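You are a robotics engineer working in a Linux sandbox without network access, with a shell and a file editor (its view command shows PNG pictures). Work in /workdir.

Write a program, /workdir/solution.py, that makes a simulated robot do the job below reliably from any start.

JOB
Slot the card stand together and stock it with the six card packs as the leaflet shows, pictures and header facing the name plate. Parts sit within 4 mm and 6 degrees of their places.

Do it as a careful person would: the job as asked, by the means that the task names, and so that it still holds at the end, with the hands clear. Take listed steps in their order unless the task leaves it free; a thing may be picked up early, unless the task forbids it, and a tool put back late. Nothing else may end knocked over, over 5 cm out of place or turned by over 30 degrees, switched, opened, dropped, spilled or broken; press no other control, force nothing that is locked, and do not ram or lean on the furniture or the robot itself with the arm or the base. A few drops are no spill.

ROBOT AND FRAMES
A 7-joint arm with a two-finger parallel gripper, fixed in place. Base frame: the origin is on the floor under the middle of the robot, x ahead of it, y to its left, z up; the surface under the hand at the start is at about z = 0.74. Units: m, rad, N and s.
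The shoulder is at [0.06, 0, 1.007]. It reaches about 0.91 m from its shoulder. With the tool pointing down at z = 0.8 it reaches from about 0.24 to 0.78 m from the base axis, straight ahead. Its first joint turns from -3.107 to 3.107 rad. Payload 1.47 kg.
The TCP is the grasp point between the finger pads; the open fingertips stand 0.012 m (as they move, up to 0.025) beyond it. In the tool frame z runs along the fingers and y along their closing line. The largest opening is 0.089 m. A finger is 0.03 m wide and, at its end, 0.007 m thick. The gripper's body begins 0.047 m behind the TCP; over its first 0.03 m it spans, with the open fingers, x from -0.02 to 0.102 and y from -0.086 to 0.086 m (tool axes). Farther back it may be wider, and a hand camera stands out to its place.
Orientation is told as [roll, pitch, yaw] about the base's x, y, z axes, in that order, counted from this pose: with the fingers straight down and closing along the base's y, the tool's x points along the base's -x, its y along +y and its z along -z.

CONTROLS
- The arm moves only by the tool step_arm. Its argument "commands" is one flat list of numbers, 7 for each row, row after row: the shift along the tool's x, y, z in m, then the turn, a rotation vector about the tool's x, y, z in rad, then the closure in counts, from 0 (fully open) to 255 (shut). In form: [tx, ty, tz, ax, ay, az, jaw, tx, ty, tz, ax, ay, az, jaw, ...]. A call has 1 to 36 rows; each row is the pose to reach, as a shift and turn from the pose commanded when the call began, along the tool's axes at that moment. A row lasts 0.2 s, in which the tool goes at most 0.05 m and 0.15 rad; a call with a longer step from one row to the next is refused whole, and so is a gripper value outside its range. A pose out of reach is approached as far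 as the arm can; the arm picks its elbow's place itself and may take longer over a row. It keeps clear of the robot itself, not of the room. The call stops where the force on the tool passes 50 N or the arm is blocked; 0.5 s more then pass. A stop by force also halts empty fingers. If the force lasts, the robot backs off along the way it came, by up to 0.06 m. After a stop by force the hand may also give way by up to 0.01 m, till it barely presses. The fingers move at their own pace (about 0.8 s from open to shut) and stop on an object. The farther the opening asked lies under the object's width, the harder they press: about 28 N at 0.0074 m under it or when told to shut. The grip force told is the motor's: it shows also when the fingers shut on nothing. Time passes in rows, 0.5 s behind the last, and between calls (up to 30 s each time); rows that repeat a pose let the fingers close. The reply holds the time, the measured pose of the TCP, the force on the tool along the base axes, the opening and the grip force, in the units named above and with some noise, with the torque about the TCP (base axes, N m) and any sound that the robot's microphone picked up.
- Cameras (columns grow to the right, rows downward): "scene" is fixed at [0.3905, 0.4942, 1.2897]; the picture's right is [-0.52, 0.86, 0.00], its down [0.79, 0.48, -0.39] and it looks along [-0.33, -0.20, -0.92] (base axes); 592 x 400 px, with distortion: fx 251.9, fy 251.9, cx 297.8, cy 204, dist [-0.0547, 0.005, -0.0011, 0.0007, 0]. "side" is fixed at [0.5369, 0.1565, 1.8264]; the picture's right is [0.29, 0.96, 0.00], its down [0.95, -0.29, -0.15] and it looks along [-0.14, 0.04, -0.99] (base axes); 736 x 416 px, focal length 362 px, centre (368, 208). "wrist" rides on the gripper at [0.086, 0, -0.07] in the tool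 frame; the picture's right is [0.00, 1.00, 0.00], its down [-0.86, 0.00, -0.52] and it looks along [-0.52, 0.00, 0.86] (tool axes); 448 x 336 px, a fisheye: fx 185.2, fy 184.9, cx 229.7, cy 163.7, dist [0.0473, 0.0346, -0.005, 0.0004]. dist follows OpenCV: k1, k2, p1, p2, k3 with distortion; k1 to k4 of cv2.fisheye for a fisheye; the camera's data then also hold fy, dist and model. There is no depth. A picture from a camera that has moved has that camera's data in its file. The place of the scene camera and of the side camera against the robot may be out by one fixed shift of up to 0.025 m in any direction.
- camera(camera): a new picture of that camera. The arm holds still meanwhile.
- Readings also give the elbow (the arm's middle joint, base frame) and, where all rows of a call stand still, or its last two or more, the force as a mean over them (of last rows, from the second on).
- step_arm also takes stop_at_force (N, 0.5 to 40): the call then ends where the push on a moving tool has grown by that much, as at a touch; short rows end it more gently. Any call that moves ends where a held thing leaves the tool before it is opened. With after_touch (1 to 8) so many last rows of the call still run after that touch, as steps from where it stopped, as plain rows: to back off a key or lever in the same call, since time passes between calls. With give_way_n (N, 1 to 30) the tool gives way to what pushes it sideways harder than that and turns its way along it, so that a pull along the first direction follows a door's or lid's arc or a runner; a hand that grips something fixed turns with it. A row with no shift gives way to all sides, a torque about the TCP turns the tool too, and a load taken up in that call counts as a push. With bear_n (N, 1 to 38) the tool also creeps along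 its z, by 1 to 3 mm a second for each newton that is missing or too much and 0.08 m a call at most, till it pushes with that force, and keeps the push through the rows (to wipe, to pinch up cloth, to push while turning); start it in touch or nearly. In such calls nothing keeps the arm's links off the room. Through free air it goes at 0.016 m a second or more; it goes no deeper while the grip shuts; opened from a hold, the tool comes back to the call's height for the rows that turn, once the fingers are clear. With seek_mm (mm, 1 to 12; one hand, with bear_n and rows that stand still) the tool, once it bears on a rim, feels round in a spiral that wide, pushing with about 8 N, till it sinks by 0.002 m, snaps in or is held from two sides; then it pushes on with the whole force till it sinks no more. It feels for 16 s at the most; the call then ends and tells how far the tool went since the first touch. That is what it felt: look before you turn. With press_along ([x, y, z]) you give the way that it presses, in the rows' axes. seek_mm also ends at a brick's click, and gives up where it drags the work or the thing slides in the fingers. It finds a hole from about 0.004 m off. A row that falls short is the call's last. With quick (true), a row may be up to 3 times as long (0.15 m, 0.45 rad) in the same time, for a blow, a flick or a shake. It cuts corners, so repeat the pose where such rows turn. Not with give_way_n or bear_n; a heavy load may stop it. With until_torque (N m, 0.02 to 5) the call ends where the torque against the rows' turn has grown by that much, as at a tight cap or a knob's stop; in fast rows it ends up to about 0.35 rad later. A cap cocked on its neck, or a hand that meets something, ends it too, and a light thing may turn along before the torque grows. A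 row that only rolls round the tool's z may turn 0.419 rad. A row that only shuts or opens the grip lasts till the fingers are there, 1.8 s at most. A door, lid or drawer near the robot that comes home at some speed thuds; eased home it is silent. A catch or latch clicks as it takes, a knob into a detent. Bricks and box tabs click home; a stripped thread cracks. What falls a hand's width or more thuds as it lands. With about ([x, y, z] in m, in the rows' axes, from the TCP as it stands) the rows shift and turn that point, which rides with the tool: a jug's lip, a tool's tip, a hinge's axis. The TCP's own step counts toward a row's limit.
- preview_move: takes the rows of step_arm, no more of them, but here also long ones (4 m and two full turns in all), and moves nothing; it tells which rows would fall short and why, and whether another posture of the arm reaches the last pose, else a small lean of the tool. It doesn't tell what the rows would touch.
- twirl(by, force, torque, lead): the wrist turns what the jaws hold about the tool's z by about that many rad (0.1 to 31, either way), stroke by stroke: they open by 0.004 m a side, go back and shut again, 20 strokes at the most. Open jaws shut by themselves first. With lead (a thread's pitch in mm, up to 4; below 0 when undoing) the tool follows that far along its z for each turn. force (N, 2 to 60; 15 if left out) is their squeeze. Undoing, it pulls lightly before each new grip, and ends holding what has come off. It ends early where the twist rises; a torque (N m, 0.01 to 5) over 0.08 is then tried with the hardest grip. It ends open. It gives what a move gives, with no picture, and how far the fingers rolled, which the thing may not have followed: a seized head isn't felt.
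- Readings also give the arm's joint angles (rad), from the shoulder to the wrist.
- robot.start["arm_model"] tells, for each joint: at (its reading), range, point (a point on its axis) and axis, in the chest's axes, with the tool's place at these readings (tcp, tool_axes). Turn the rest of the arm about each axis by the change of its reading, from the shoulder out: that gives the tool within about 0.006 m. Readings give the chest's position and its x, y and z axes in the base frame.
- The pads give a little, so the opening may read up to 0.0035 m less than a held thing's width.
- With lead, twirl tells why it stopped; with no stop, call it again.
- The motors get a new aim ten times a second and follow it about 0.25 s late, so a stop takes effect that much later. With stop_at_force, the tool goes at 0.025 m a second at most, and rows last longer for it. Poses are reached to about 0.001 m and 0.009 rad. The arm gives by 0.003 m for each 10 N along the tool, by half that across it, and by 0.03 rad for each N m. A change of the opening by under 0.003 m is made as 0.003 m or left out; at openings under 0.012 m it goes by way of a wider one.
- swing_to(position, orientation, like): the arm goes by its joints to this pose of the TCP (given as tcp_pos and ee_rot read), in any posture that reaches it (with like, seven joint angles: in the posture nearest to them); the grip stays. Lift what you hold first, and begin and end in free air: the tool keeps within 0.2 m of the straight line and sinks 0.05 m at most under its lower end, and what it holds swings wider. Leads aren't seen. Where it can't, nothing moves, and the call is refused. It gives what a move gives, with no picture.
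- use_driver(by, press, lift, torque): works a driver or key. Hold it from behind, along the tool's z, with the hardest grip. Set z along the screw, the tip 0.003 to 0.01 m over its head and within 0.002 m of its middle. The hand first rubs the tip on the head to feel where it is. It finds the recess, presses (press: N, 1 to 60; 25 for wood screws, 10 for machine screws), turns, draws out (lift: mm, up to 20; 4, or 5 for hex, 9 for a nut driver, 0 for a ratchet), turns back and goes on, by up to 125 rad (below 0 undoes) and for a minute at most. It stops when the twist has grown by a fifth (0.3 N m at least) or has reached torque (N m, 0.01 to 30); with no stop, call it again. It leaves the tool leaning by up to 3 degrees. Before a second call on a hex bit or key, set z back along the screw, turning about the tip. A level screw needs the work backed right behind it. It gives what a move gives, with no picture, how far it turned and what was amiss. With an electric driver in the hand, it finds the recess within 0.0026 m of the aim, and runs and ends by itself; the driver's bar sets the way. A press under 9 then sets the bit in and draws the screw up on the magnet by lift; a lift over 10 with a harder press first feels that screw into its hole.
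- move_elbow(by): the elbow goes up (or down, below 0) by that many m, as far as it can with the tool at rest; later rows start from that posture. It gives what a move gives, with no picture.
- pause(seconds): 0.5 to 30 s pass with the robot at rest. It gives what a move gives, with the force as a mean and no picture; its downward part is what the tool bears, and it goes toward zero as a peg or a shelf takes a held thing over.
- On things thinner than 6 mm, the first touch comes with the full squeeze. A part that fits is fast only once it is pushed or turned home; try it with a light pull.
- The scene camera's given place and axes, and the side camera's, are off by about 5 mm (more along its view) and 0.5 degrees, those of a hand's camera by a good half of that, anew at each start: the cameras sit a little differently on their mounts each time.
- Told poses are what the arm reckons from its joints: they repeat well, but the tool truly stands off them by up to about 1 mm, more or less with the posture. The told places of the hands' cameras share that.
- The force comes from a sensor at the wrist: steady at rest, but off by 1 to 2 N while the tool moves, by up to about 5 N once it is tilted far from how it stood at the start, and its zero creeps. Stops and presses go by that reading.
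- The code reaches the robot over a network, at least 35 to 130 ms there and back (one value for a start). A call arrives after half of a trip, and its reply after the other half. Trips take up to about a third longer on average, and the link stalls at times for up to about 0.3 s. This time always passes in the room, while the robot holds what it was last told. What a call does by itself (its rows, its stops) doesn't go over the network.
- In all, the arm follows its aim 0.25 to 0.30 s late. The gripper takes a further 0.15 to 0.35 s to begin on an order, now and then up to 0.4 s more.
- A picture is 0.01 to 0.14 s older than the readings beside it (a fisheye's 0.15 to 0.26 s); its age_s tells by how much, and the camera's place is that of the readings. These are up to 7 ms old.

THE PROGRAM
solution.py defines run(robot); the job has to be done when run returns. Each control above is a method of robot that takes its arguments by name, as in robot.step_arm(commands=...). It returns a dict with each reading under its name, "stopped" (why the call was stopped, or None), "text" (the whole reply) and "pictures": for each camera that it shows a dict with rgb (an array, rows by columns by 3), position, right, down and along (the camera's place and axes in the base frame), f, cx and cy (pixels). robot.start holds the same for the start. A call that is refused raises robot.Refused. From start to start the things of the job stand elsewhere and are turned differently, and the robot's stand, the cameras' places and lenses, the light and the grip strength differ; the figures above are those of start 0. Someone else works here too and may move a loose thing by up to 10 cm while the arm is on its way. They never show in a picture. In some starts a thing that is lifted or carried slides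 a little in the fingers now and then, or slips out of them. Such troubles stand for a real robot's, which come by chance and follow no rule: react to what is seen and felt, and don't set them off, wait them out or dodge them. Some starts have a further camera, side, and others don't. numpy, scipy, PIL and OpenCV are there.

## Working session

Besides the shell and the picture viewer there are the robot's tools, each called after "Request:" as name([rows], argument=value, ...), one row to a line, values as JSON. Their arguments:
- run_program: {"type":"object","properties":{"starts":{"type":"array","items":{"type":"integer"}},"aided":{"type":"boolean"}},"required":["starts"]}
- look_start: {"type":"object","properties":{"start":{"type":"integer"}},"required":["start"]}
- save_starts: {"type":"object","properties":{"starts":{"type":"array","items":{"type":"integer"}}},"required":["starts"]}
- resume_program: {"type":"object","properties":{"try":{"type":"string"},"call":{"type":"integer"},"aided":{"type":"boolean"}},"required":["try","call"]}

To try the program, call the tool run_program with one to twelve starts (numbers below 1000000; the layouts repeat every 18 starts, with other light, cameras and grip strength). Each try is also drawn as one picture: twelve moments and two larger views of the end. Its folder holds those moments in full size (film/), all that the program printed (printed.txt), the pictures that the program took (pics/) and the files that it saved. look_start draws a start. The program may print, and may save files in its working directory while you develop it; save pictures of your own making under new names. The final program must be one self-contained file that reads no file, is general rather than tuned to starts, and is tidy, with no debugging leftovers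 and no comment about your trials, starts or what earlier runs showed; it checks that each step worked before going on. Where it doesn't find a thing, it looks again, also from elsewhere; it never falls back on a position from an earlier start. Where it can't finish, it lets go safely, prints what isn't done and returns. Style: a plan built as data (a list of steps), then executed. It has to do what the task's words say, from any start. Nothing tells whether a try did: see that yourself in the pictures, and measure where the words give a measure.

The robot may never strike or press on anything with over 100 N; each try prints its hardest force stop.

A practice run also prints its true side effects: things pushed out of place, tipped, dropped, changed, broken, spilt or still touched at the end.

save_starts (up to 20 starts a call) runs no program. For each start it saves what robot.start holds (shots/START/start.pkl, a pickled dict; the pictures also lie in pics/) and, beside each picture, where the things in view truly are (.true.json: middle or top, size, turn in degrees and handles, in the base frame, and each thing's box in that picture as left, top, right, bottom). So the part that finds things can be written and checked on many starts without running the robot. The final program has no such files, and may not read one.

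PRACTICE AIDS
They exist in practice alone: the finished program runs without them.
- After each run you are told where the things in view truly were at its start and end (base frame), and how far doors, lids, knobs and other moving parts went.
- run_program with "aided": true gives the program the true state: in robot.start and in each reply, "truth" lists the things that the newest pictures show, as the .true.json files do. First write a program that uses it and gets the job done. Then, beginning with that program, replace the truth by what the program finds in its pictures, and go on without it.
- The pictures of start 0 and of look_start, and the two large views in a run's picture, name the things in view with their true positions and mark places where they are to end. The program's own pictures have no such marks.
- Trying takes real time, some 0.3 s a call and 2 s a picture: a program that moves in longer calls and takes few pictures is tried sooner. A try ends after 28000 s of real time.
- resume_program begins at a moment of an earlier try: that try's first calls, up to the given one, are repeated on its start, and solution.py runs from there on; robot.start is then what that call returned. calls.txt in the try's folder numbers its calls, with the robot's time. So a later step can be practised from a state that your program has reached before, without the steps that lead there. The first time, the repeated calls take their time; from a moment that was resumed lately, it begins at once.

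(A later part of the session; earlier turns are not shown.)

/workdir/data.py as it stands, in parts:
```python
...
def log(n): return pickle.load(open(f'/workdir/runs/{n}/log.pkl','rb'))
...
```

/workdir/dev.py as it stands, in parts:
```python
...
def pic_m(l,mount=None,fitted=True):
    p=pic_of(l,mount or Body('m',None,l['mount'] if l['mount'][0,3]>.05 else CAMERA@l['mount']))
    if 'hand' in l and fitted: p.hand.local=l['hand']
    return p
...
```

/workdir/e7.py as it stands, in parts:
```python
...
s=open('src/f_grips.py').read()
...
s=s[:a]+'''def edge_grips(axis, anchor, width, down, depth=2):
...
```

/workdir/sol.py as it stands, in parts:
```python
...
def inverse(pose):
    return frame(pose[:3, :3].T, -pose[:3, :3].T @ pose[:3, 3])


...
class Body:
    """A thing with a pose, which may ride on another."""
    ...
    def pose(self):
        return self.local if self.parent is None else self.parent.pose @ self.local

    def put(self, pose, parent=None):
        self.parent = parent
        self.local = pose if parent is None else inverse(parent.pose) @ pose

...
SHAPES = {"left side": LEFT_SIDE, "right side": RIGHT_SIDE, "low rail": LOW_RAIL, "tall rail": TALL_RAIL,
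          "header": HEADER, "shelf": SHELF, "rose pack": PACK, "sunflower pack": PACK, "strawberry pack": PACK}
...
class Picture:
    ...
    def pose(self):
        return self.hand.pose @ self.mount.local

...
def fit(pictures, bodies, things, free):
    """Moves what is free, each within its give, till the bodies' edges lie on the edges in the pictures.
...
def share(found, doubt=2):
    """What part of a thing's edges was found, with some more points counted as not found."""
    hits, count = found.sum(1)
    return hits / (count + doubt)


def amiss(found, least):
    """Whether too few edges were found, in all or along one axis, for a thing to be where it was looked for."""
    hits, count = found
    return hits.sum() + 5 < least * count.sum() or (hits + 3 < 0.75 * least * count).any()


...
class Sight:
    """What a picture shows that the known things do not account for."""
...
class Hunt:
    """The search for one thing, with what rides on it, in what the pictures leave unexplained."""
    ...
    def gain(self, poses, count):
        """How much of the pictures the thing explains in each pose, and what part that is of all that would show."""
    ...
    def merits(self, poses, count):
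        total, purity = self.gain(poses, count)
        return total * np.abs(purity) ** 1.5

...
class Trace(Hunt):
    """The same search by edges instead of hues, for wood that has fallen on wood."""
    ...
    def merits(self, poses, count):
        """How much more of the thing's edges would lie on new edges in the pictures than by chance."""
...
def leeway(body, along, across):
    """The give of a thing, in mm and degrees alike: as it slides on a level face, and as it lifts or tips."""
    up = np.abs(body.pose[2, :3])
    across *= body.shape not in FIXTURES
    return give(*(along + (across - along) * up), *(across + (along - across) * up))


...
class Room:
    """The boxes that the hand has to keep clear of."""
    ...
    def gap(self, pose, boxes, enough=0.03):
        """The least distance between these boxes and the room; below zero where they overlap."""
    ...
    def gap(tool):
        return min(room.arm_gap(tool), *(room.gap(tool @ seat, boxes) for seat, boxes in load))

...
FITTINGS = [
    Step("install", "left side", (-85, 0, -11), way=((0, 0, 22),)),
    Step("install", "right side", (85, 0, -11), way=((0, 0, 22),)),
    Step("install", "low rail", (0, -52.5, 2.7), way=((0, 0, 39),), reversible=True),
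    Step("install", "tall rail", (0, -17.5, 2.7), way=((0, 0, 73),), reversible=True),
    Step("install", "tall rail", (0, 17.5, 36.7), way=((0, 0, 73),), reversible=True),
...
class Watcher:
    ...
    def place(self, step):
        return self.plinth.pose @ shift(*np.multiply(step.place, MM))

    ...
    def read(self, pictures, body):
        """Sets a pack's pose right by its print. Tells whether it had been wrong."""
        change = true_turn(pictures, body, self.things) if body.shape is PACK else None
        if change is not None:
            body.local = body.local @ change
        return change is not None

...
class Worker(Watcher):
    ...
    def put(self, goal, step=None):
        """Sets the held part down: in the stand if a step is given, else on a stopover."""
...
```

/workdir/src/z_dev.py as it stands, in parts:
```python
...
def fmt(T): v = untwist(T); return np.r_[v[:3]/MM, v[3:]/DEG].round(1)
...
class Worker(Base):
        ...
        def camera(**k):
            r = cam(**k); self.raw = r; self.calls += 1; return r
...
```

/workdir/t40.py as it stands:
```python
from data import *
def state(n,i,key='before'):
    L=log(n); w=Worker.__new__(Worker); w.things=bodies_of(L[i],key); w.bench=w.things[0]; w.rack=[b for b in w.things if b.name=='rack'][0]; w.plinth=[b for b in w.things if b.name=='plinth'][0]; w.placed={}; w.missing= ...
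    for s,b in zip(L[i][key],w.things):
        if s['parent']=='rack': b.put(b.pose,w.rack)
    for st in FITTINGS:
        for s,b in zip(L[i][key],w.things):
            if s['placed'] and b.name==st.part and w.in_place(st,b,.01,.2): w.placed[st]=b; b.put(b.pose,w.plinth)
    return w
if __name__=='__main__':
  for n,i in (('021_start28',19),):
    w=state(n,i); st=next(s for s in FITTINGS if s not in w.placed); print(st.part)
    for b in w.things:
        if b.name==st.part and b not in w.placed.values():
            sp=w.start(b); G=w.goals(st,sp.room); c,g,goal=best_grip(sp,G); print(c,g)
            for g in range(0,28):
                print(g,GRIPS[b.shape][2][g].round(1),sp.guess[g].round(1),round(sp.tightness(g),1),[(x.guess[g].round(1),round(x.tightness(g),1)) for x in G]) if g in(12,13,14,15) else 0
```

View /workdir/v/s.png

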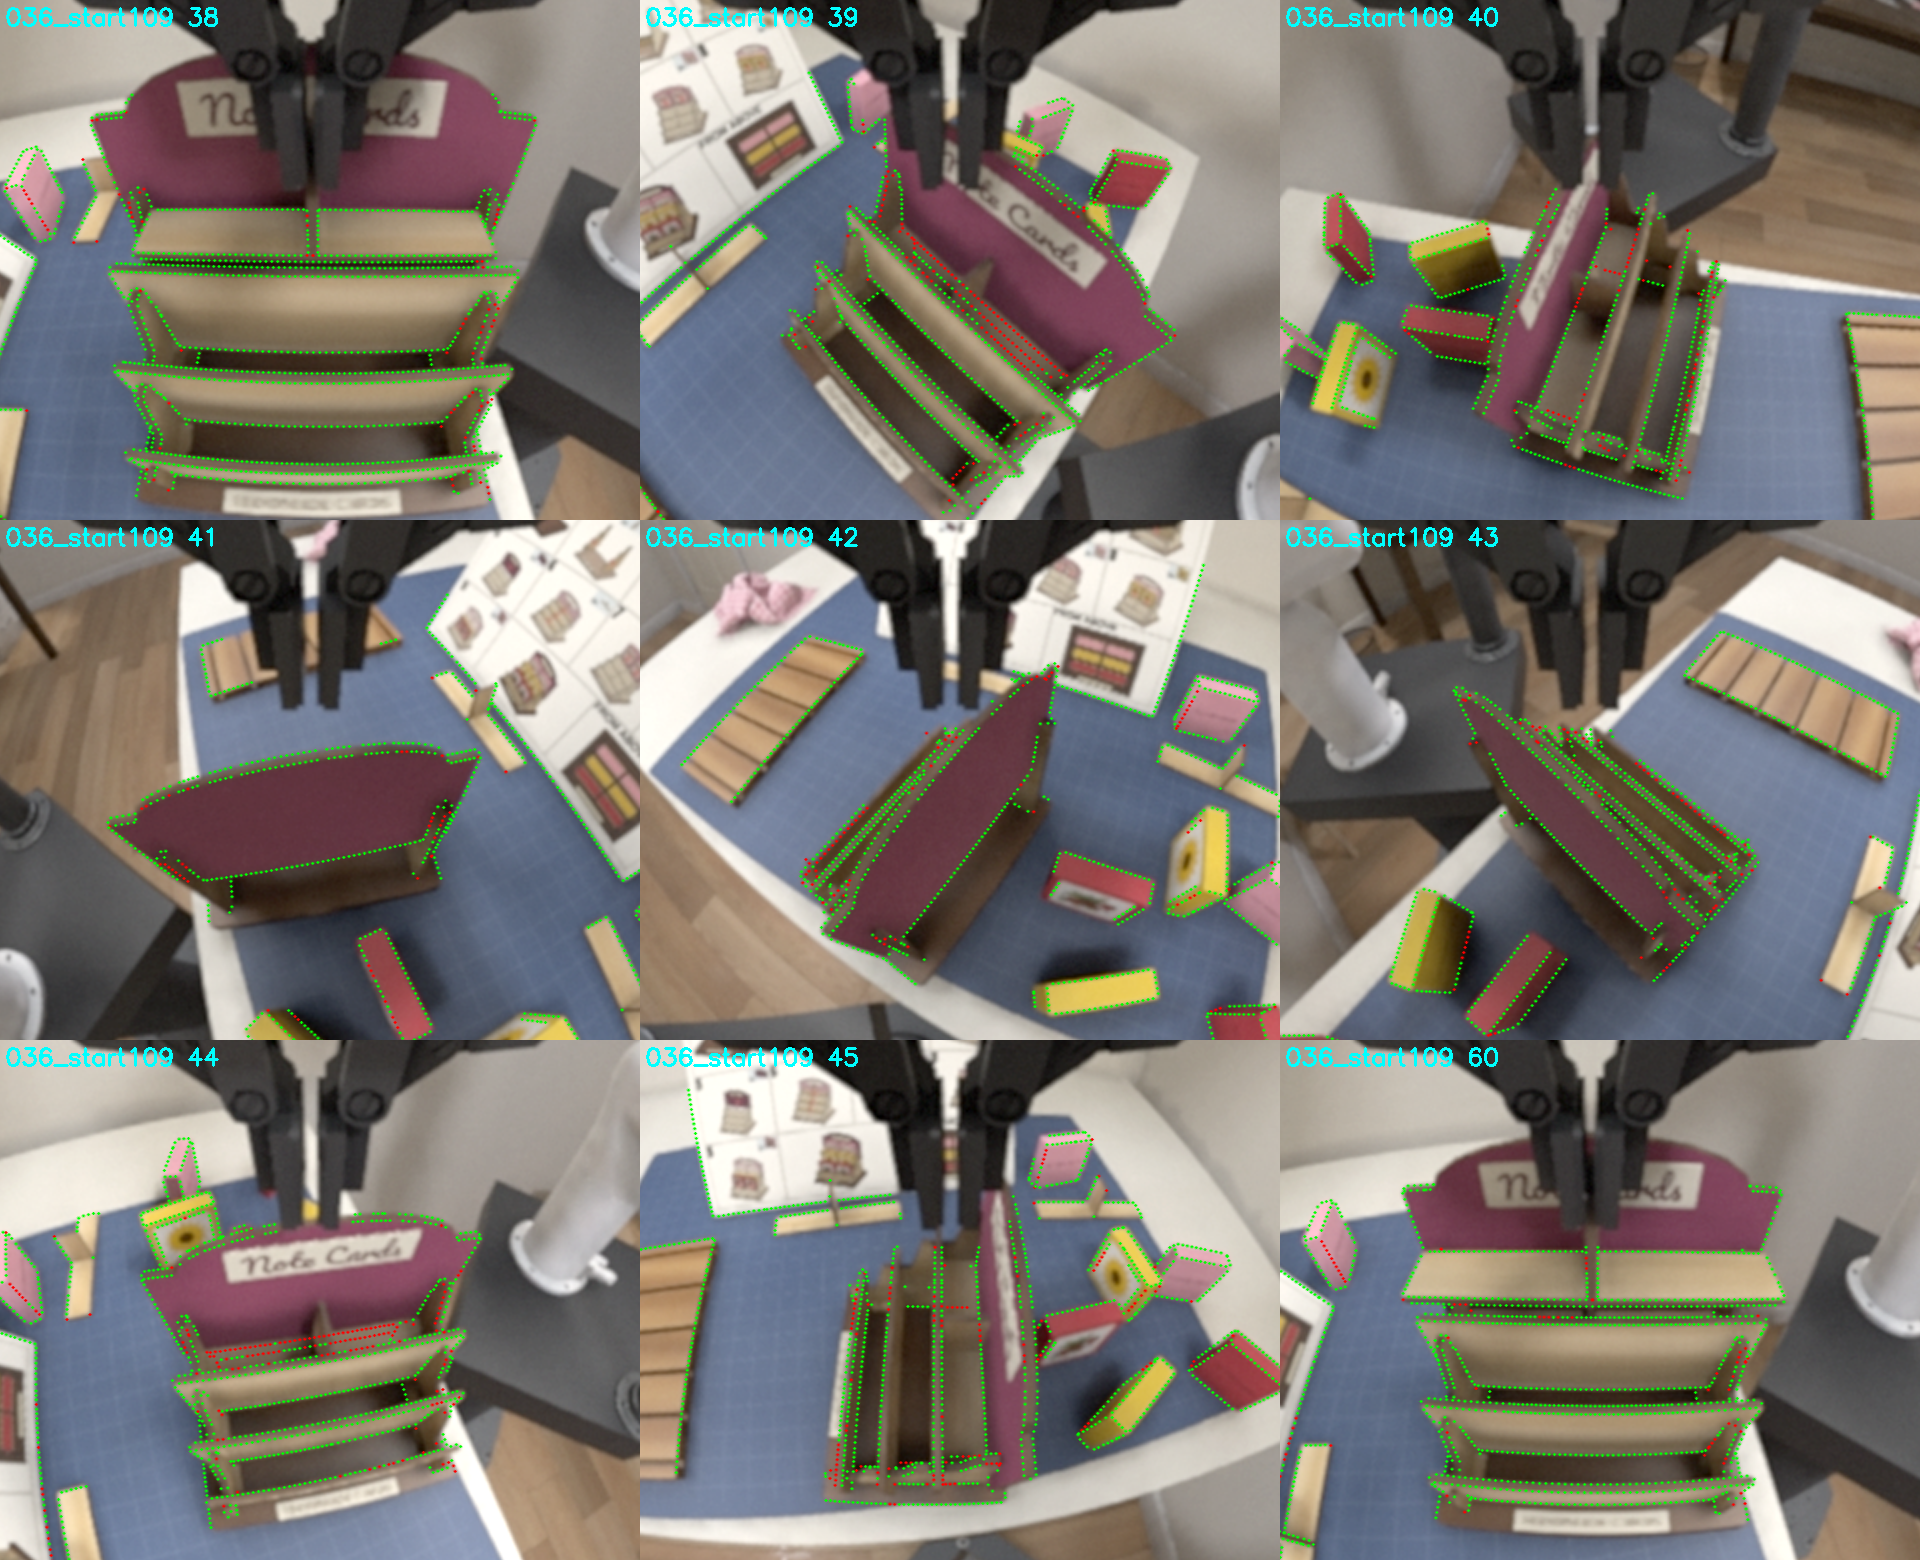

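```bash
cd /workdir; cat t33.py data.py dev.py; cat src/c_camera.py
```

```text
# replays find on a take_stock episode: run i j name
from data import *
import time
def episode(n,i,j,name,hint=True):
    L=log(n); P=[pic_m(L[k]) for k in range(i,j)]; B=bodies_of(L[i],'before'); white=L[-1]['white']
    S=[Sight(p,white,B) for p in P]
    prev=[s for l in L[:i] for s in l['before'] if s['name']==name and not s['held'] and not any(np.allclose(s['pose'],b.pose,atol=.004) for b in B)]
    b=Body(name,SHAPES[name],np.eye(4)); t=time.time()
    r=find(S,[b],B,[prev[-1]['pose']] if hint and prev else [])
    print(n,i,j,name,r,f'{time.time()-t:.0f}s',len(b.found),fmt(b.pose), apply(b.pose,b.shape.boxes[0,0]))
    for c in sorted(b.found,key=lambda c:-c[0])[:4]: print('    ',round(c[0],2),round(c[1],2),np.round(c[4],2),c[2],fmt(c[3]).round())
    print('   truth',[(t['centre'],t['tilt']) for k in (i+1,) for t in L[k]['truth'] or [] if name.split()[0] in t['name']])
    return P,B,b
if __name__=='__main__':
    for e in eval(sys.argv[1]): episode(*e)
from dev import *
import os
def logs():
    out=[]
    for f in sorted(glob.glob('/workdir/runs/0*/log.pkl')):
        n=os.path.basename(os.path.dirname(f))
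        if int(n[:3])>=14: out.append(n)
    return out
def log(n): return pickle.load(open(f'/workdir/runs/{n}/log.pkl','rb'))
def survey_of(n):
    L=[l for l in log(n)[:35] if l["tag"]=="survey" and "after" in l]; return L
import glob,sys,types,pickle,json
def source(): return ''.join(open(f).read() for f in sorted(glob.glob('/workdir/src/[a-y]_*.py')))
open('/workdir/sol.py','w').write(source())
from sol import *
from lib0 import save,rect,start,truth
np.set_printoptions(suppress=True,precision=3,linewidth=200)
def load(run,name='log.pkl'): return pickle.load(open(glob.glob(f'/workdir/runs/{run}_*')[0]+'/'+name,'rb'))
def pic_of(l,mount=None): return Picture(l['pic'],mount or Body('m',None,CAMERA),l['width'])
def asdict(p): return dict(rgb=np.sqrt(p.rgb*255).astype(np.uint8),position=p.pose[:3,3],right=p.pose[:3,0],down=p.pose[:3,1],along=p.pose[:3,2],f=p.focal[0],fy=p.focal[1],cx=p.centre[0],cy=p.centre[1],dist=p.dist,model='fisheye' if p.fisheye else 'radial')
def fmt(T): v=untwist(T); return np.r_[v[:3]/MM,v[3:]/DEG].round(2)
def overlay(p,bodies,others=(),s=3,crop=None):
    im=p.rgb/np.percentile(p.rgb,99.5); im=(np.clip(im,0,1)**0.35*255).astype(np.uint8); im=cv2.resize(im,None,fx=s,fy=s,interpolation=cv2.INTER_CUBIC)
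    for b in bodies:
        i,px,n=clear_edges(p,b,[*bodies,*others])
        if not len(i): continue
        o,st=nearest_edges(edge_profiles(p,px,n,1.75))
        for q,oo,ss in zip(px,o,st):
            cv2.circle(im,tuple((((q+.5)*s-.5)*16).astype(int)),14,(0,255,0) if abs(oo)<1 and ss>2.5*p.grain else (255,0,0),-1,cv2.LINE_AA,4)
    if crop is not None: im=im[crop[1]*s:crop[3]*s,crop[0]*s:crop[2]*s]
    return im[::-1,::-1]
def grid(ims,nc):
    h=max(i.shape[0] for i in ims); w=max(i.shape[1] for i in ims)
    ims=[np.pad(i,((0,h-i.shape[0]),(0,w-i.shape[1]),(0,0))) for i in ims]
    while len(ims)%nc: ims.append(ims[0]*0)
    return np.vstack([np.hstack(ims[i:i+nc]) for i in range(0,len(ims),nc)])
def true_pose(t):
    """pose of the shape frame from a truth entry (upright things)"""
    n=t['name']; c=np.array(t['centre']); yaw=t['yaw']*DEG
    if 'plinth' in n: return PLINTH,flat(c[0],c[1],t['foot_top_z'][1],yaw)
    if 'shelf' in n: return SHELF,flat(c[0],c[1],t['foot_top_z'][0],yaw)
    if 'pack' in n: return PACK,flat(*c,yaw)@turn(X,-t['tilt']*DEG)
    if 'low rail' in n: return LOW_RAIL,flat(c[0],c[1],t['foot_top_z'][0],yaw)
    if 'tall rail' in n: return TALL_RAIL,flat(c[0],c[1],t['foot_top_z'][0],yaw)
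    if 'header' in n: return HEADER,flat(c[0],c[1],t['foot_top_z'][0],yaw)
    if 'side' in n: return LEFT_SIDE,flat(c[0],c[1],t['foot_top_z'][0],yaw)
import sol
def bodies_of(l,key='after',L=None):
    st=l.get(key) or l['before']
    return [Body(s['name'],getattr(sol,s['shape']),s['pose'].copy()) for s in st]
def pic_m(l,mount=None,fitted=True):
    p=pic_of(l,mount or Body('m',None,l['mount'] if l['mount'][0,3]>.05 else CAMERA@l['mount']))
    if 'hand' in l and fitted: p.hand.local=l['hand']
    return p
def show(run,idx,s=2,nc=2,crop=(20,0,440,290),key='after'):
    L=load(run); ims=[]
    for i in idx:
        l=L[i]; B=[b for b in bodies_of(l,key) if b.shape is not BENCH]
        im=overlay(pic_m(l),B,s=s,crop=crop).copy(); cv2.putText(im,f"{i} {l['tag']}",(5,25),0,.8,(0,255,255),2); ims.append(im)
    save('s.png',grid(ims,nc))
def shown(run,idx,s=2,nc=2,crop=(20,0,440,290),key='after',marks=True):
    L=pickle.load(open(f'/workdir/runs/{run}/log.pkl','rb')); ims=[]
    for i in idx:
        l=L[i]; B=[b for b in bodies_of(l,key) if b.shape is not BENCH] if marks else []
        im=overlay(pic_m(l),B,s=s,crop=crop).copy(); cv2.putText(im,f"{i} {l['tag']}",(5,25),0,.8,(0,255,255),2); ims.append(im)
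    save('s.png',grid(ims,nc))

# ---------------------------------------------------------------- pictures

LENS_CIRCLE = 222
EDGE_NOISE = 0.8
PROFILE_STEP = 0.25


class Picture:
    """A picture in linear light, with its lens, the hand that took it and the camera's mount on that hand."""

    def __init__(self, data, mount, width):
        self.rgb = data["rgb"].astype(np.float32) ** 2 / 255
        axes = np.array([data["right"], data["down"], data["along"]]).T
        told = frame(Rotation.from_matrix(axes).as_matrix(), data["position"])
        self.hand, self.mount, self.width = Body("hand", None, told @ inverse(CAMERA)), mount, width
        self.focal = np.array([data["f"], data.get("fy", data["f"])])
        self.centre = np.array([data["cx"], data["cy"]])
        self.dist = data["dist"]
        spots = self.grid()[60:280:7, 70:380:7].reshape(-1, 2)
        self.grain = np.percentile(edge_profiles(self, spots, np.tile((0.6, 0.8), (len(spots), 1)), PROFILE_STEP), 45)

    @property
    def pose(self):
        return self.hand.pose @ self.mount.local

    def bend(self, angle):
        k, a2 = self.dist, angle * angle
        return angle * (1 + a2 * (k[0] + a2 * (k[1] + a2 * (k[2] + a2 * k[3]))))

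    def pixels(self, local):
        """Pixels of points given in the camera's frame."""
        off = np.hypot(local[..., 0], local[..., 1]) + 1e-12
        return local[..., :2] * (self.bend(np.arctan2(off, local[..., 2])) / off)[..., None] * self.focal + self.centre

    def project(self, points):
        return self.pixels(apply(inverse(self.pose), points))

    def grid(self):
        return np.stack(np.indices(self.rgb.shape[:2])[::-1], axis=-1)

    def rays(self):
        """The direction of each pixel, in the base frame."""
        plane, angles = (self.grid() - self.centre) / self.focal, np.linspace(0, 1.5, 200)
        angle = np.interp(np.linalg.norm(plane, axis=-1, keepdims=True), self.bend(angles), angles)
        return np.dstack([unit(plane) * np.sin(angle), np.cos(angle)]) @ self.pose[:3, :3].T

    def inside(self, pixels, margin=3):
        framed = (pixels > margin) & (pixels < np.array(self.rgb.shape[1::-1]) - 1 - margin)
        return framed.all(-1) & (np.linalg.norm(pixels - self.centre, axis=-1) < LENS_CIRCLE - margin)


def sample(image, pixels, method=cv2.INTER_LINEAR):
    grid = pixels.astype(np.float32).reshape(-1, pixels.shape[-2], 2)
    values = cv2.remap(image, grid, None, method)
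    return values.reshape(pixels.shape[:-1] + image.shape[2:])


def hidden(eye, points, pose, boxes, grow=0.0):
    """Which points lie behind one of the boxes, seen from the eye."""
    back = inverse(pose)
    start = apply(back, points)
    way = apply(back, eye) - start
    way = np.where(np.abs(way) < 1e-9, 1e-9, way)[:, None]
    middle = (boxes[:, 0] - start[:, None]) / way
    half = (boxes[:, 1] + grow) / np.abs(way)
    return (np.maximum((middle - half).max(-1), 0) < np.minimum((middle + half).min(-1), 1)).any(-1)


def in_view(picture, points, things):
    """Which points neither the hand nor one of these things hides."""
    eye, shows = picture.pose[:3, 3], np.ones(len(points), bool)
    points = points + 0.004 * unit(eye - points)
    blockers = [(body.pose, body.shape.boxes, MM) for body in things if body.shape is not BENCH]
    for pose, boxes, grow in [(picture.hand.pose, hand_boxes(picture.width)[:-2], 2 * MM), *blockers]:
        if shows.any():
            shows[shows] = ~hidden(eye, points[shows], pose, boxes, grow)
    return shows


def give(x=0.0, y=0.0, z=0.0, roll=0.0, pitch=0.0, yaw=0.0):
    """How far a pose may be off, along and about its own axes, in mm and degrees."""
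    return np.r_[np.array([x, y, z]) * MM, np.array([roll, pitch, yaw]) * DEG] + 1e-7


def clear_edges(picture, body, things):
    """The edge points of a body that the picture shows well: their numbers, pixels and normals."""
    shape, pose, eye = body.shape, body.pose, picture.pose[:3, 3]
    to_camera = inverse(picture.pose) @ pose
    pixels = picture.pixels(apply(to_camera, shape.points))
    along = picture.pixels(apply(to_camera, shape.points + EDGE_SPACING * shape.tangents)) - pixels
    stride = np.ceil(2.2 / np.linalg.norm(along, axis=1).clip(1e-3)).astype(int)
    index = np.flatnonzero(picture.inside(pixels, 6) & (stride < 12) & (shape.order % stride == 0))
    points, normals = shape.points[index], unit(along)[:, ::-1] * (1, -1)
    facing = np.einsum("nkj,nj->nk", shape.normals[index], apply(inverse(pose), eye) - points) > 0
    spread = picture.pixels(apply(to_camera, points[:, None] + shape.across[index])) - pixels[index, None]
    spread = np.abs(np.einsum("nkj,nj->nk", spread, normals[index])) * facing
    index = index[(spread >= 2.4).any(1) & ~((spread > 0.35) & (spread < 2.4)).any(1)]
    raised = apply(pose, shape.points + 0.3 * MM * shape.normals.sum(1))
    index = index[~hidden(eye, raised[index], pose, shape.boxes)]
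    index = index[in_view(picture, raised[index], [other for other in things if other is not body])]
    return index, pixels[index], normals[index]


def edge_profiles(picture, pixels, normals, reach):
    """How strong a colour step there is at each offset from the pixels, along their normals."""
    count = int(reach / PROFILE_STEP) + 3
    lines = pixels[:, None] + PROFILE_STEP * np.arange(-count, count + 1)[:, None] * normals[:, None]
    sideways = (normals[:, ::-1] * (1, -1))[:, None]
    colours = sum(sample(picture.rgb, lines + k * sideways, cv2.INTER_CUBIC) for k in (-1, 0, 1)) / 3
    slope = colours[:, 6:] - colours[:, :-6]
    grey = slope.mean(-1, keepdims=True)
    level = 1.6 * cv2.blur(colours.mean(-1), (21, 1))[:, 3:-3].clip(0) + 4
    return np.sqrt(grey[..., 0] ** 2 + 1.5 * ((slope - grey) ** 2).sum(-1)) / level


def nearest_edges(profiles):
    """The likeliest edge in each profile: its offset and its strength."""
    left, middle, right = profiles[:, :-2], profiles[:, 1:-1], profiles[:, 2:]
    at = PROFILE_STEP * (np.arange(middle.shape[1]) - middle.shape[1] // 2)
    rank = np.sqrt(middle) * np.exp(-(at / at[-1]) ** 2) * ((middle >= left) & (middle > right))
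    rows, best = np.arange(len(profiles)), rank.argmax(1)
    left, middle, right = left[rows, best], middle[rows, best], right[rows, best]
    fine = 0.5 * (left - right) / np.minimum(left - 2 * middle + right, -1e-6)
    return at[best] + PROFILE_STEP * fine.clip(-0.8, 0.8), middle * (rank[rows, best] > 0)


def edge_slopes(picture, body, index, normals, movers):
    """The pixels of edge points, and how far each goes along its normal with each shift and turn of each mover."""
    back = inverse(picture.pose)
    local = apply(back @ body.pose, body.shape.points[index])
    pixels = picture.pixels(local)
    slope = ((picture.pixels(local[:, None] + 1e-5 * np.eye(3)) - pixels[:, None]) * normals[:, None]).sum(-1) / 1e-5
    rows = np.zeros((len(index), len(movers), 6))
    links = [(link, back @ link.pose, 1) for link in body.chain()]
    for link, pose, sign in [*links, (picture.hand, back @ picture.hand.pose, -1), (picture.mount, np.eye(4), -1)]:
        if link in movers:
            both = np.hstack([slope @ pose[:3, :3], np.cross(local - pose[:3, 3], slope) @ pose[:3, :3]])
            rows[:, movers.index(link)] += sign * both
    return pixels, rows


def best_move(profiles, offsets, slopes):
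    """The move, in units of its give, that brings the most points onto edges; found by narrowing samples."""
    random = np.random.default_rng(0)
    spread = np.percentile(np.linalg.norm(slopes, axis=1), 80)
    tries, size = np.vstack([np.zeros(6), 1.2 * random.normal(size=(900, 6))]), 1.0
    while True:
        blur = int(0.3 * size * spread / PROFILE_STEP)
        table = cv2.dilate(profiles / (profiles + 0.1), np.ones((1, 2 * blur + 1)))
        at = ((offsets + tries @ slopes.T) / PROFILE_STEP + table.shape[1] / 2).astype(int).clip(0, table.shape[1] - 1)
        best = tries[np.argsort(0.15 * (tries ** 2).sum(1) - table[np.arange(len(table)), at].sum(1))[:20]]
        if size * spread < 0.7:
            return best[0]
        size *= 0.4
        tries = np.vstack([best, np.repeat(best, 20, axis=0) + size * random.normal(size=(400, 6))])


def fit(pictures, bodies, things, free):
    """Moves what is free, each within its give, till the bodies' edges lie on the edges in the pictures.

    Gives, for each body, how many edge points were found and how many should show, for the edges along each axis.
    """
    movers, sigma = list(free), np.array(list(free.values()))
    total = np.zeros_like(sigma)

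    def visible():
        sights = [(picture, body, *clear_edges(picture, body, things)) for picture in pictures for body in bodies]
        return [sight for sight in sights if len(sight[2])]

    def advance(step):
        total[:] += step
        for mover, part in zip(movers, step * sigma):
            mover.local = mover.local @ twist(part)

    sights = visible()
    if sights and movers:
        slopes = sigma * np.vstack([edge_slopes(p, body, index, normals, movers)[1]
                                    for p, body, index, _, normals in sights])
        spread = np.linalg.norm(slopes, axis=2)
        reach = min(3 * np.percentile(np.linalg.norm(spread, axis=1), 99) + 2, 40)
        profiles = np.vstack([edge_profiles(p, pixels, normals, reach) for p, _, _, pixels, normals in sights])
        step = np.zeros_like(sigma)
        for k in np.flatnonzero(spread.max(0) > 1):
            mine = spread[:, k] > 1e-3
            step[k] = best_move(profiles[mine], np.einsum("nmj,mj->n", slopes[mine], step), slopes[mine, k])
        advance(step)
    for reach in (3, 2, 1.75)[:3 if movers else 1]:
        matches, found = [], {body: np.zeros((2, 3)) for body in bodies}
        for picture, body, index, pixels, normals in visible():
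            offset, strength = nearest_edges(edge_profiles(picture, pixels, normals, reach))
            weight = np.clip((strength - 1.2 * picture.grain) / 0.1, 0, 1)
            hits = (strength > 2.5 * picture.grain) & (np.abs(offset) < 1)
            axes = np.abs(body.shape.tangents[index]).argmax(1)
            found[body] += np.bincount(axes, hits, 3), np.bincount(axes, None, 3)
            matches.append((picture, body, index, pixels + offset[:, None] * normals, normals, weight))
        for scale in np.geomspace(reach / 2, reach / 4.5, 3 if movers else 0):
            matrix, vector = np.eye(total.size), -total.ravel()
            for picture, body, index, target, normals, weight in matches:
                pixels, rows = edge_slopes(picture, body, index, normals, movers)
                rows, miss = (rows * sigma).reshape(len(index), -1), ((target - pixels) * normals).sum(1)
                trust = weight / (1 + (miss / scale) ** 2) ** 2 / EDGE_NOISE ** 2
                matrix += rows.T @ (rows * trust[:, None])
                vector += rows.T @ (trust * miss)
            advance(np.linalg.solve(matrix, vector).reshape(total.shape))
    return found


def share(found, doubt=2):
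    """What part of a thing's edges was found, with some more points counted as not found."""
    hits, count = found.sum(1)
    return hits / (count + doubt)


def amiss(found, least):
    """Whether too few edges were found, in all or along one axis, for a thing to be where it was looked for."""
    hits, count = found
    return hits.sum() + 5 < least * count.sum() or (hits + 3 < 0.75 * least * count).any()
```

```bash
cd /workdir; cat > t67.py <<'E'
from t40 import *
def hint_eval(n,i,j,name='shelf'):
    L=log(n); w=state(n,i); P=[pic_m(L[k]) for k in range(i,j)]; B=w.things; white=L[-1]['white']
    S=[Sight(p,white,B) for p in P]
    body=Body(name,SHAPES[name],np.eye(4)); fam=[body]
    hunt=Hunt(S,fam,B[0].pose); trace=Trace(S,fam,B[0].pose)
    for st in FITTINGS:
        if st.part!=name: continue
        body.put(w.place(st))
        for size in (4,1.5): found=sum(fit(P,fam,B+fam,{body:leeway(body,size,.5*size)}).values())
        (total,),(purity,)=hunt.gain(body.pose[None],1500); lines=trace.merits(body.pose[None],2000)[0]
        print(n,i,j,st.place,'taken' if st in w.placed else '',fmt(inverse(w.place(st))@body.pose).round(1),'found',found.astype(int).tolist(),round(share(found,20),2),'amiss',amiss(found,.6),'hue',round(total,3),round(purity,2),'lines',round(lines,2),'gap',round(Room(B).gap(body.pose,body.shape.boxes)*1e3,1))
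if __name__=='__main__':
    for e in eval(sys.argv[1]): hint_eval(*e)
E
python t67.py "[('036_start109',39,42),('036_start109',39,46),('036_start109',39,58),('036_start109',72,79)]"
```

```text
036_start109 39 42 (0, 35, 74)  [-0.2 -0.1  1.5  0.  -0.2 -0.4] found [[69, 36, 13], [71, 42, 20]] 0.77 amiss False hue -0.025 -0.04 lines 0.1 gap -0.4
036_start109 39 42 (0, 0, 40)  [ 4.8 -0.6 -2.3  1.1  0.7 -0.1] found [[69, 17, 8], [73, 38, 13]] 0.65 amiss False hue -0.403 -0.6 lines -0.01 gap -4.7
036_start109 39 42 (0, -35, 6)  [ 0.1 -0.4 -1.1  0.7 -0.3  0.1] found [[37, 19, 0], [38, 45, 2]] 0.53 amiss False hue -0.421 -0.59 lines -0.02 gap -2.5
036_start109 39 46 (0, 35, 74)  [-0.2 -0.   1.4  0.3 -0.  -0.4] found [[137, 74, 32], [141, 87, 45]] 0.83 amiss False hue 0.082 0.08 lines 0.19 gap -0.2
036_start109 39 46 (0, 0, 40)  [ 5.6  0.  -3.8  0.1 -0.5 -0.9] found [[86, 26, 12], [116, 93, 25]] 0.49 amiss True hue -0.826 -0.63 lines -0.07 gap -4.6
036_start109 39 46 (0, -35, 6)  [-0.2  0.4 -0.9  0.3 -0.8  0.3] found [[60, 36, 10], [64, 75, 21]] 0.59 amiss False hue -0.85 -0.66 lines -0.04 gap -2.9
036_start109 39 58 (0, 35, 74)  [-0.2 -0.1  1.6  0.4 -0.  -0.4] found [[169, 74, 50], [174, 88, 62]] 0.85 amiss False hue -0.018 -0.01 lines 0.28 gap -0.4
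036_start109 39 58 (0, 0, 40)  [ 5.3 -0.  -5.4 -0.9 -0.9 -0.6] found [[135, 15, 25], [178, 96, 66]] 0.49 amiss True hue -0.943 -0.58 lines -0.13 gap -4.2
036_start109 39 58 (0, -35, 6)  [-0.2 -0.4 -2.3 -1.  -1.1  0.1] found [[121, 38, 20], [136, 87, 56]] 0.6 amiss True hue -1.096 -0.66 lines -0.1 gap -4.7
036_start109 72 79 (0, 35, 74)  [0. 0. 0. 0. 0. 0.] found [[0, 0, 0], [0, 0, 0]] 0.0 amiss False hue 0.0 0.0 lines 0.0 gap -1.4
036_start109 72 79 (0, 0, 40)  [ 0.5  1.8 -0.3 -0.3  0.1  0.1] found [[1, 0, 3], [1, 0, 3]] 0.17 amiss False hue -0.008 -0.08 lines 0.0 gap -1.8
036_start109 72 79 (0, -35, 6)  [ 1.   1.8 -0.1 -0.3  0.2  0.2] found [[0, 0, 1], [1, 0, 1]] 0.05 amiss False hue -0.004 -0.04 lines -0.0 gap -1.6
```

```bash
cd /workdir; sed -n 1,400p runs/035_start109/calls.txt | awk '$0~/./' | sed -n 150,260p | cut -c1-200; ls runs/035_start109/pics | head -100 | tr '\n' ' '; cat runs/035_start109/printed.txt
```

```text
150 320.4 s camera
151 321.7 s step_arm
152 325.2 s step_arm
153 327.4 s step_arm
154 327.4 s camera
155 328.6 s step_arm
156 331.7 s step_arm
157 333.5 s step_arm
158 335.3 s step_arm
159 344.4 s step_arm
160 344.4 s camera
161 345.6 s step_arm
162 347.3 s step_arm
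163 348.5 s step_arm
164 348.5 s camera
165 349.7 s step_arm
166 351.4 s step_arm
167 352.6 s step_arm
168 352.7 s camera
169 353.8 s step_arm
170 355.4 s step_arm
171 356.6 s step_arm
172 356.7 s camera
173 357.9 s step_arm
174 359.4 s step_arm
175 360.6 s step_arm
176 360.7 s camera
177 361.9 s step_arm
178 363.6 s step_arm
179 364.8 s step_arm
180 364.9 s camera
181 366.0 s step_arm
182 367.7 s step_arm
183 368.9 s step_arm
184 368.9 s camera
185 370.3 s step_arm
186 371.5 s step_arm
187 372.5 s step_arm
188 372.5 s camera
189 373.9 s step_arm
190 375.1 s step_arm
191 376.1 s step_arm
192 377.2 s step_arm
193 378.6 s step_arm
194 381.4 s step_arm
195 383.0 s step_arm
196 386.6 s step_arm
197 387.7 s move_elbow
198 387.7 s camera
199 391.8 s step_arm
200 391.8 s camera
201 396.1 s step_arm
202 396.1 s camera
203 412.4 s step_arm
204 415.6 s step_arm
205 417.2 s step_arm
206 420.0 s step_arm
207 420.0 s camera
208 424.1 s step_arm
209 424.1 s camera
210 428.4 s step_arm
211 429.5 s move_elbow
212 429.6 s camera
213 441.8 s step_arm
214 444.8 s step_arm
215 446.3 s step_arm
216 448.5 s step_arm
217 448.6 s camera
218 452.8 s step_arm
219 452.9 s camera
220 457.1 s step_arm
221 457.2 s camera
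222 470.1 s step_arm
223 473.0 s step_arm
224 474.6 s step_arm
225 476.8 s step_arm
226 476.8 s camera
227 481.1 s step_arm
228 481.1 s camera
229 485.2 s step_arm
230 485.2 s camera
231 497.3 s step_arm
232 500.1 s step_arm
233 501.4 s step_arm
234 504.2 s step_arm
235 504.2 s camera
236 508.5 s step_arm
237 508.5 s camera
238 512.6 s step_arm
239 512.6 s camera
240 525.0 s step_arm
241 528.8 s step_arm
242 530.4 s step_arm
243 532.6 s step_arm
244 532.6 s camera
245 536.9 s step_arm
246 536.9 s camera
247 541.2 s step_arm
248 541.2 s camera
249 553.3 s step_arm
250 556.2 s step_arm
251 557.8 s step_arm
252 560.0 s step_arm
253 560.1 s camera
254 564.1 s step_arm
255 564.2 s camera
256 568.4 s step_arm
257 568.5 s camera
258 581.1 s step_arm
259 583.8 s step_arm
260 585.2 s step_arm
000_scene.json 000_scene.png 000_side.json 000_side.png 000_wrist.json 000_wrist.png 002_wrist.json 002_wrist.png 005_wrist.json 005_wrist.png 009_wrist.json 009_wrist.png 012_wrist.json 012_wrist.png 014_wrist.json 014_wrist.png 017_wrist.json 017_wrist.png 019_wrist.json 019_wrist.png 022_wrist.json 022_wrist.png 025_wrist.json 025_wrist.png 027_wrist.json 027_wrist.png 030_wrist.json 030_wrist.png 035_wrist.json 035_wrist.png 039_wrist.json 039_wrist.png 049_wrist.json 049_wrist.png 052_wrist.json 052_wrist.png 054_wrist.json 054_wrist.png 060_wrist.json 060_wrist.png 064_wrist.json 064_wrist.png 068_wrist.json 068_wrist.png 073_wrist.json 073_wrist.png 079_wrist.json 079_wrist.png 084_wrist.json 084_wrist.png 088_wrist.json 088_wrist.png 092_wrist.json 092_wrist.png 097_wrist.json 097_wrist.png 101_wrist.json 101_wrist.png 105_wrist.json 105_wrist.png 109_wrist.json 109_wrist.png 114_wrist.json 114_wrist.png 118_wrist.json 118_wrist.png 122_wrist.json 122_wrist.png 126_wrist.json 126_wrist.png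 131_wrist.json 131_wrist.png 136_wrist.json 136_wrist.png 140_wrist.json 140_wrist.png 144_wrist.json 144_wrist.png 148_wrist.json 148_wrist.png 153_wrist.json 153_wrist.png 157_wrist.json 157_wrist.png 161_wrist.json 161_wrist.png 166_wrist.json 166_wrist.png 170_wrist.json 170_wrist.png 175_wrist.json 175_wrist.png 179_wrist.json 179_wrist.png 183_wrist.json 183_wrist.png 190_wrist.json 190_wrist.png 195_wrist.json 195_wrist.png Stopped at: install header, because no header can be taken.
Not in place: header, shelf, shelf, shelf, rose pack, rose pack, sunflower pack, sunflower pack, strawberry pack, strawberry pack
```

```bash
cd /workdir; python - <<'E'
import cv2,numpy as np,json,glob
d='runs/035_start109/pics/'
fs=sorted(glob.glob(d+'*_wrist.png'))
print(len(fs)); print(open(fs[30][:-3]+'json').read()[:700])
sel=[f for f in fs if 100<=int(f.split('/')[-1][:3])<=200]
print([f.split('/')[-1][:3] for f in sel])
ims=[]
for f in sel[:12]:
    im=cv2.imread(f)[20:280,70:390]; im=cv2.resize(im,None,fx=1.5,fy=1.5,interpolation=cv2.INTER_CUBIC)[::-1,::-1].copy(); cv2.putText(im,f.split('/')[-1][:3],(5,25),0,.8,(0,255,255),2); ims.append(im)
cv2.imwrite('v/s.png',np.vstack([np.hstack(ims[i:i+4]) for i in range(0,12,4)]))
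E
sed -n 85,150p runs/035_start109/calls.txt | tr '\n' ';'
```

```text
75
{"position": [0.1195, 0.5059, 0.9436], "right": [-0.6554, -0.7553, -0.0035], "down": [-0.6509, 0.5624, 0.51], "along": [-0.3832, 0.3365, -0.8602], "f": 185.2, "cx": 229.7, "cy": 163.7, "fy": 184.9, "dist": [0.0473, 0.0346, -0.005, 0.0004], "model": "fisheye", "age_s": 0.179}
['101', '105', '109', '114', '118', '122', '126', '131', '136', '140', '144', '148', '153', '157', '161', '166', '170', '175', '179', '183', '190', '195', '199']
85 198.0 s step_arm;86 205.1 s step_arm;87 205.1 s camera;88 206.3 s step_arm;89 210.9 s step_arm;90 212.6 s step_arm;91 214.4 s step_arm;92 214.4 s camera;93 215.7 s step_arm;94 219.3 s step_arm;95 219.4 s camera;96 220.7 s step_arm;97 222.5 s step_arm;98 224.1 s step_arm;99 224.2 s camera;100 225.7 s step_arm;101 233.7 s step_arm;102 233.7 s camera;103 234.9 s step_arm;104 239.5 s step_arm;105 240.9 s step_arm;106 242.7 s step_arm;107 242.8 s camera;108 244.0 s step_arm;109 248.0 s step_arm;110 249.2 s move_elbow;111 249.2 s camera;112 250.5 s step_arm;113 252.6 s step_arm;114 254.2 s step_arm;115 254.2 s camera;116 255.7 s step_arm;117 263.6 s step_arm;118 263.7 s camera;119 264.9 s step_arm;120 268.8 s step_arm;121 271.2 s step_arm;122 271.3 s camera;123 272.5 s step_arm;124 276.3 s step_arm;125 278.7 s step_arm;126 278.8 s camera;127 280.0 s step_arm;128 283.8 s step_arm;129 286.1 s step_arm;130 286.1 s camera;131 287.4 s step_arm;132 291.0 s step_arm;133 293.2 s step_arm;134 293.3 s camera;135 294.6 s step_arm;136 298.1 s step_arm;137 300.3 s step_arm;138 300.4 s camera;139 301.6 s step_arm;140 305.1 s step_arm;141 307.3 s step_arm;142 307.4 s camera;143 308.6 s step_arm;144 311.6 s step_arm;145 313.4 s step_arm;146 313.5 s camera;147 314.8 s step_arm;148 318.1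 s step_arm;149 320.4 s step_arm;150 320.4 s camera;
```

View /workdir/v/s.png

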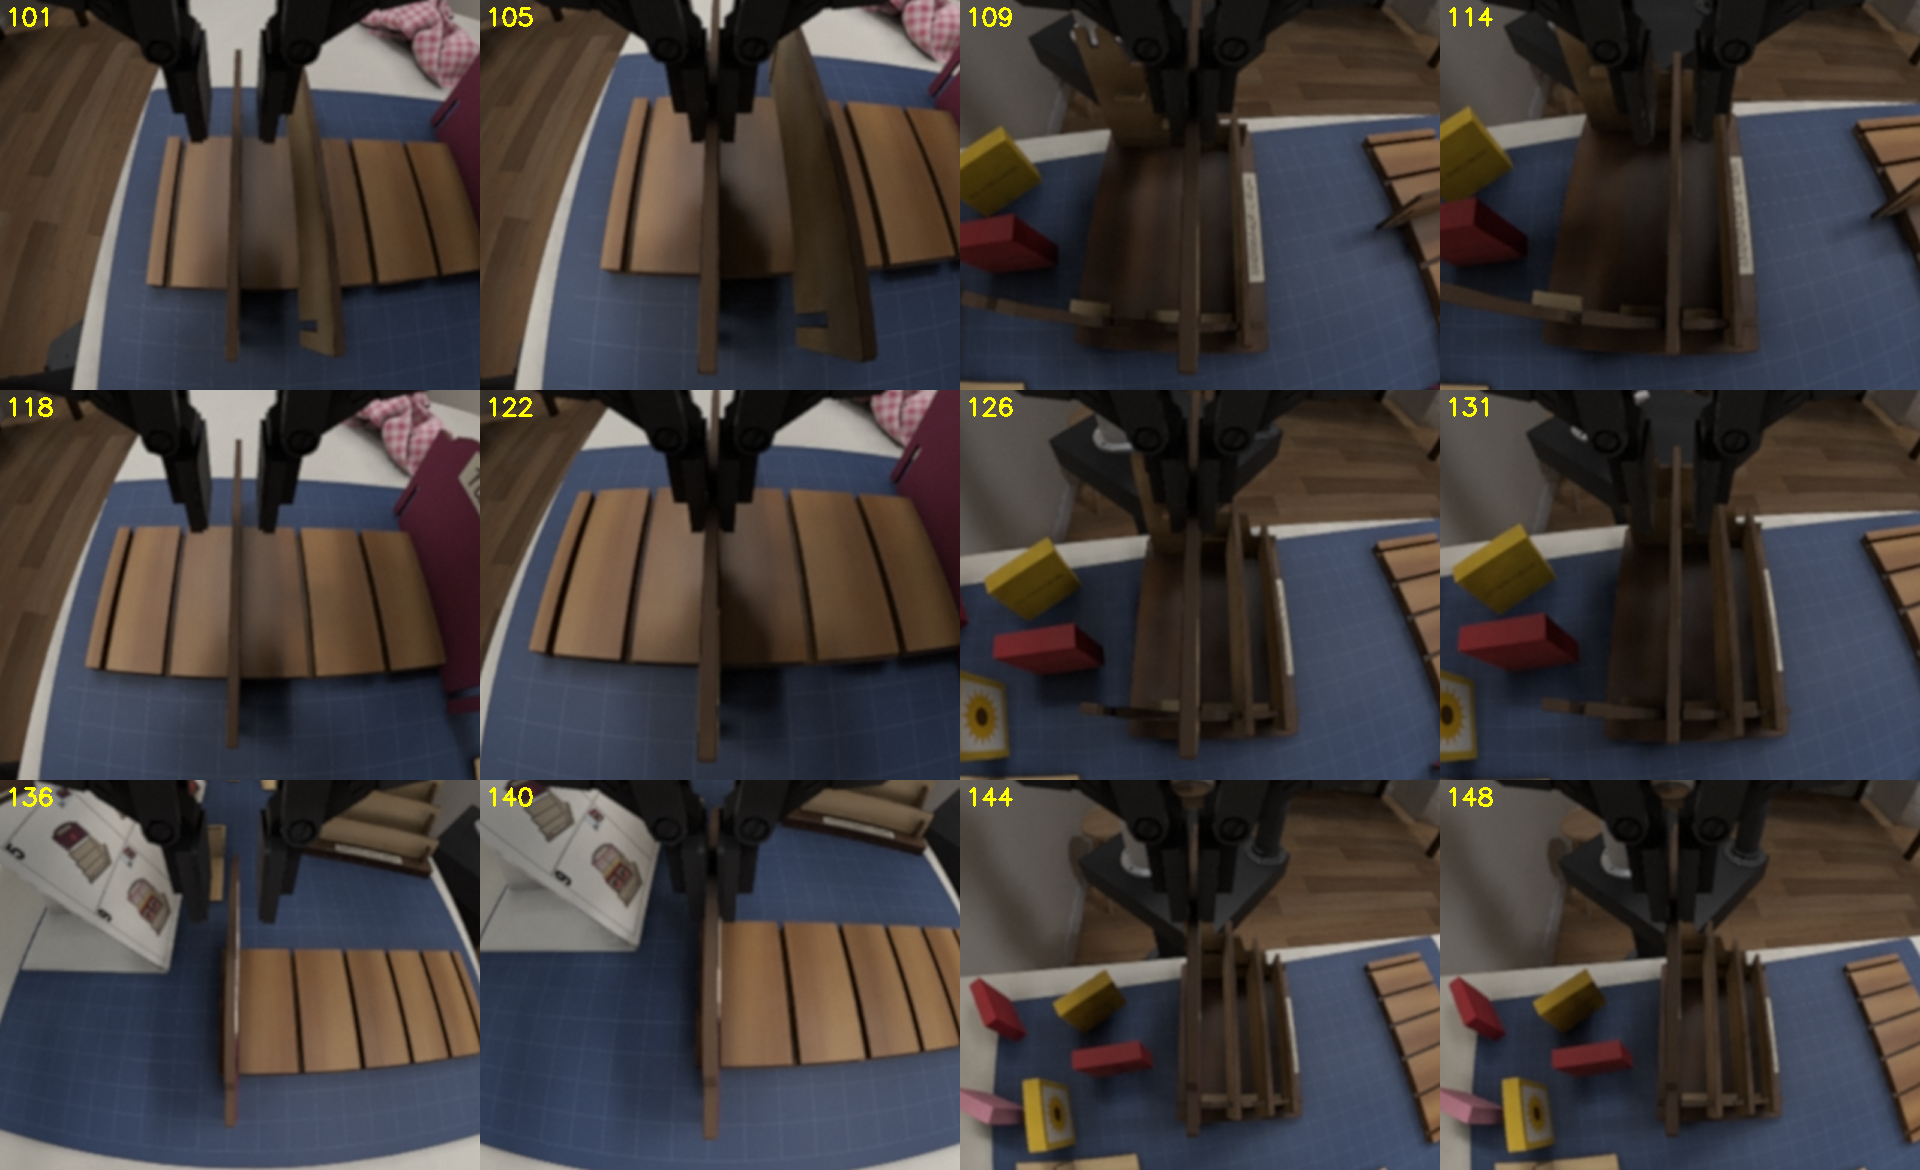

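```bash
cd /workdir; cat > solution.py <<'E'
import pickle
def run(robot):
    s=robot.start
    print({k:v for k,v in s.items() if k in('t','tcp_pos','ee_rot','ft_force','wrist_torque','width','joint angles')})
    r=robot.camera(camera='wrist')
    for t in r.get('truth') or []:
        if any(k in t['name'] for k in ('header','side','plinth','rail')): print(t)
    r2=robot.pause(seconds=.5); print(r2['text'])
    pickle.dump((r,r2),open('r.pkl','wb'))
E
```

```text
(no output)
```

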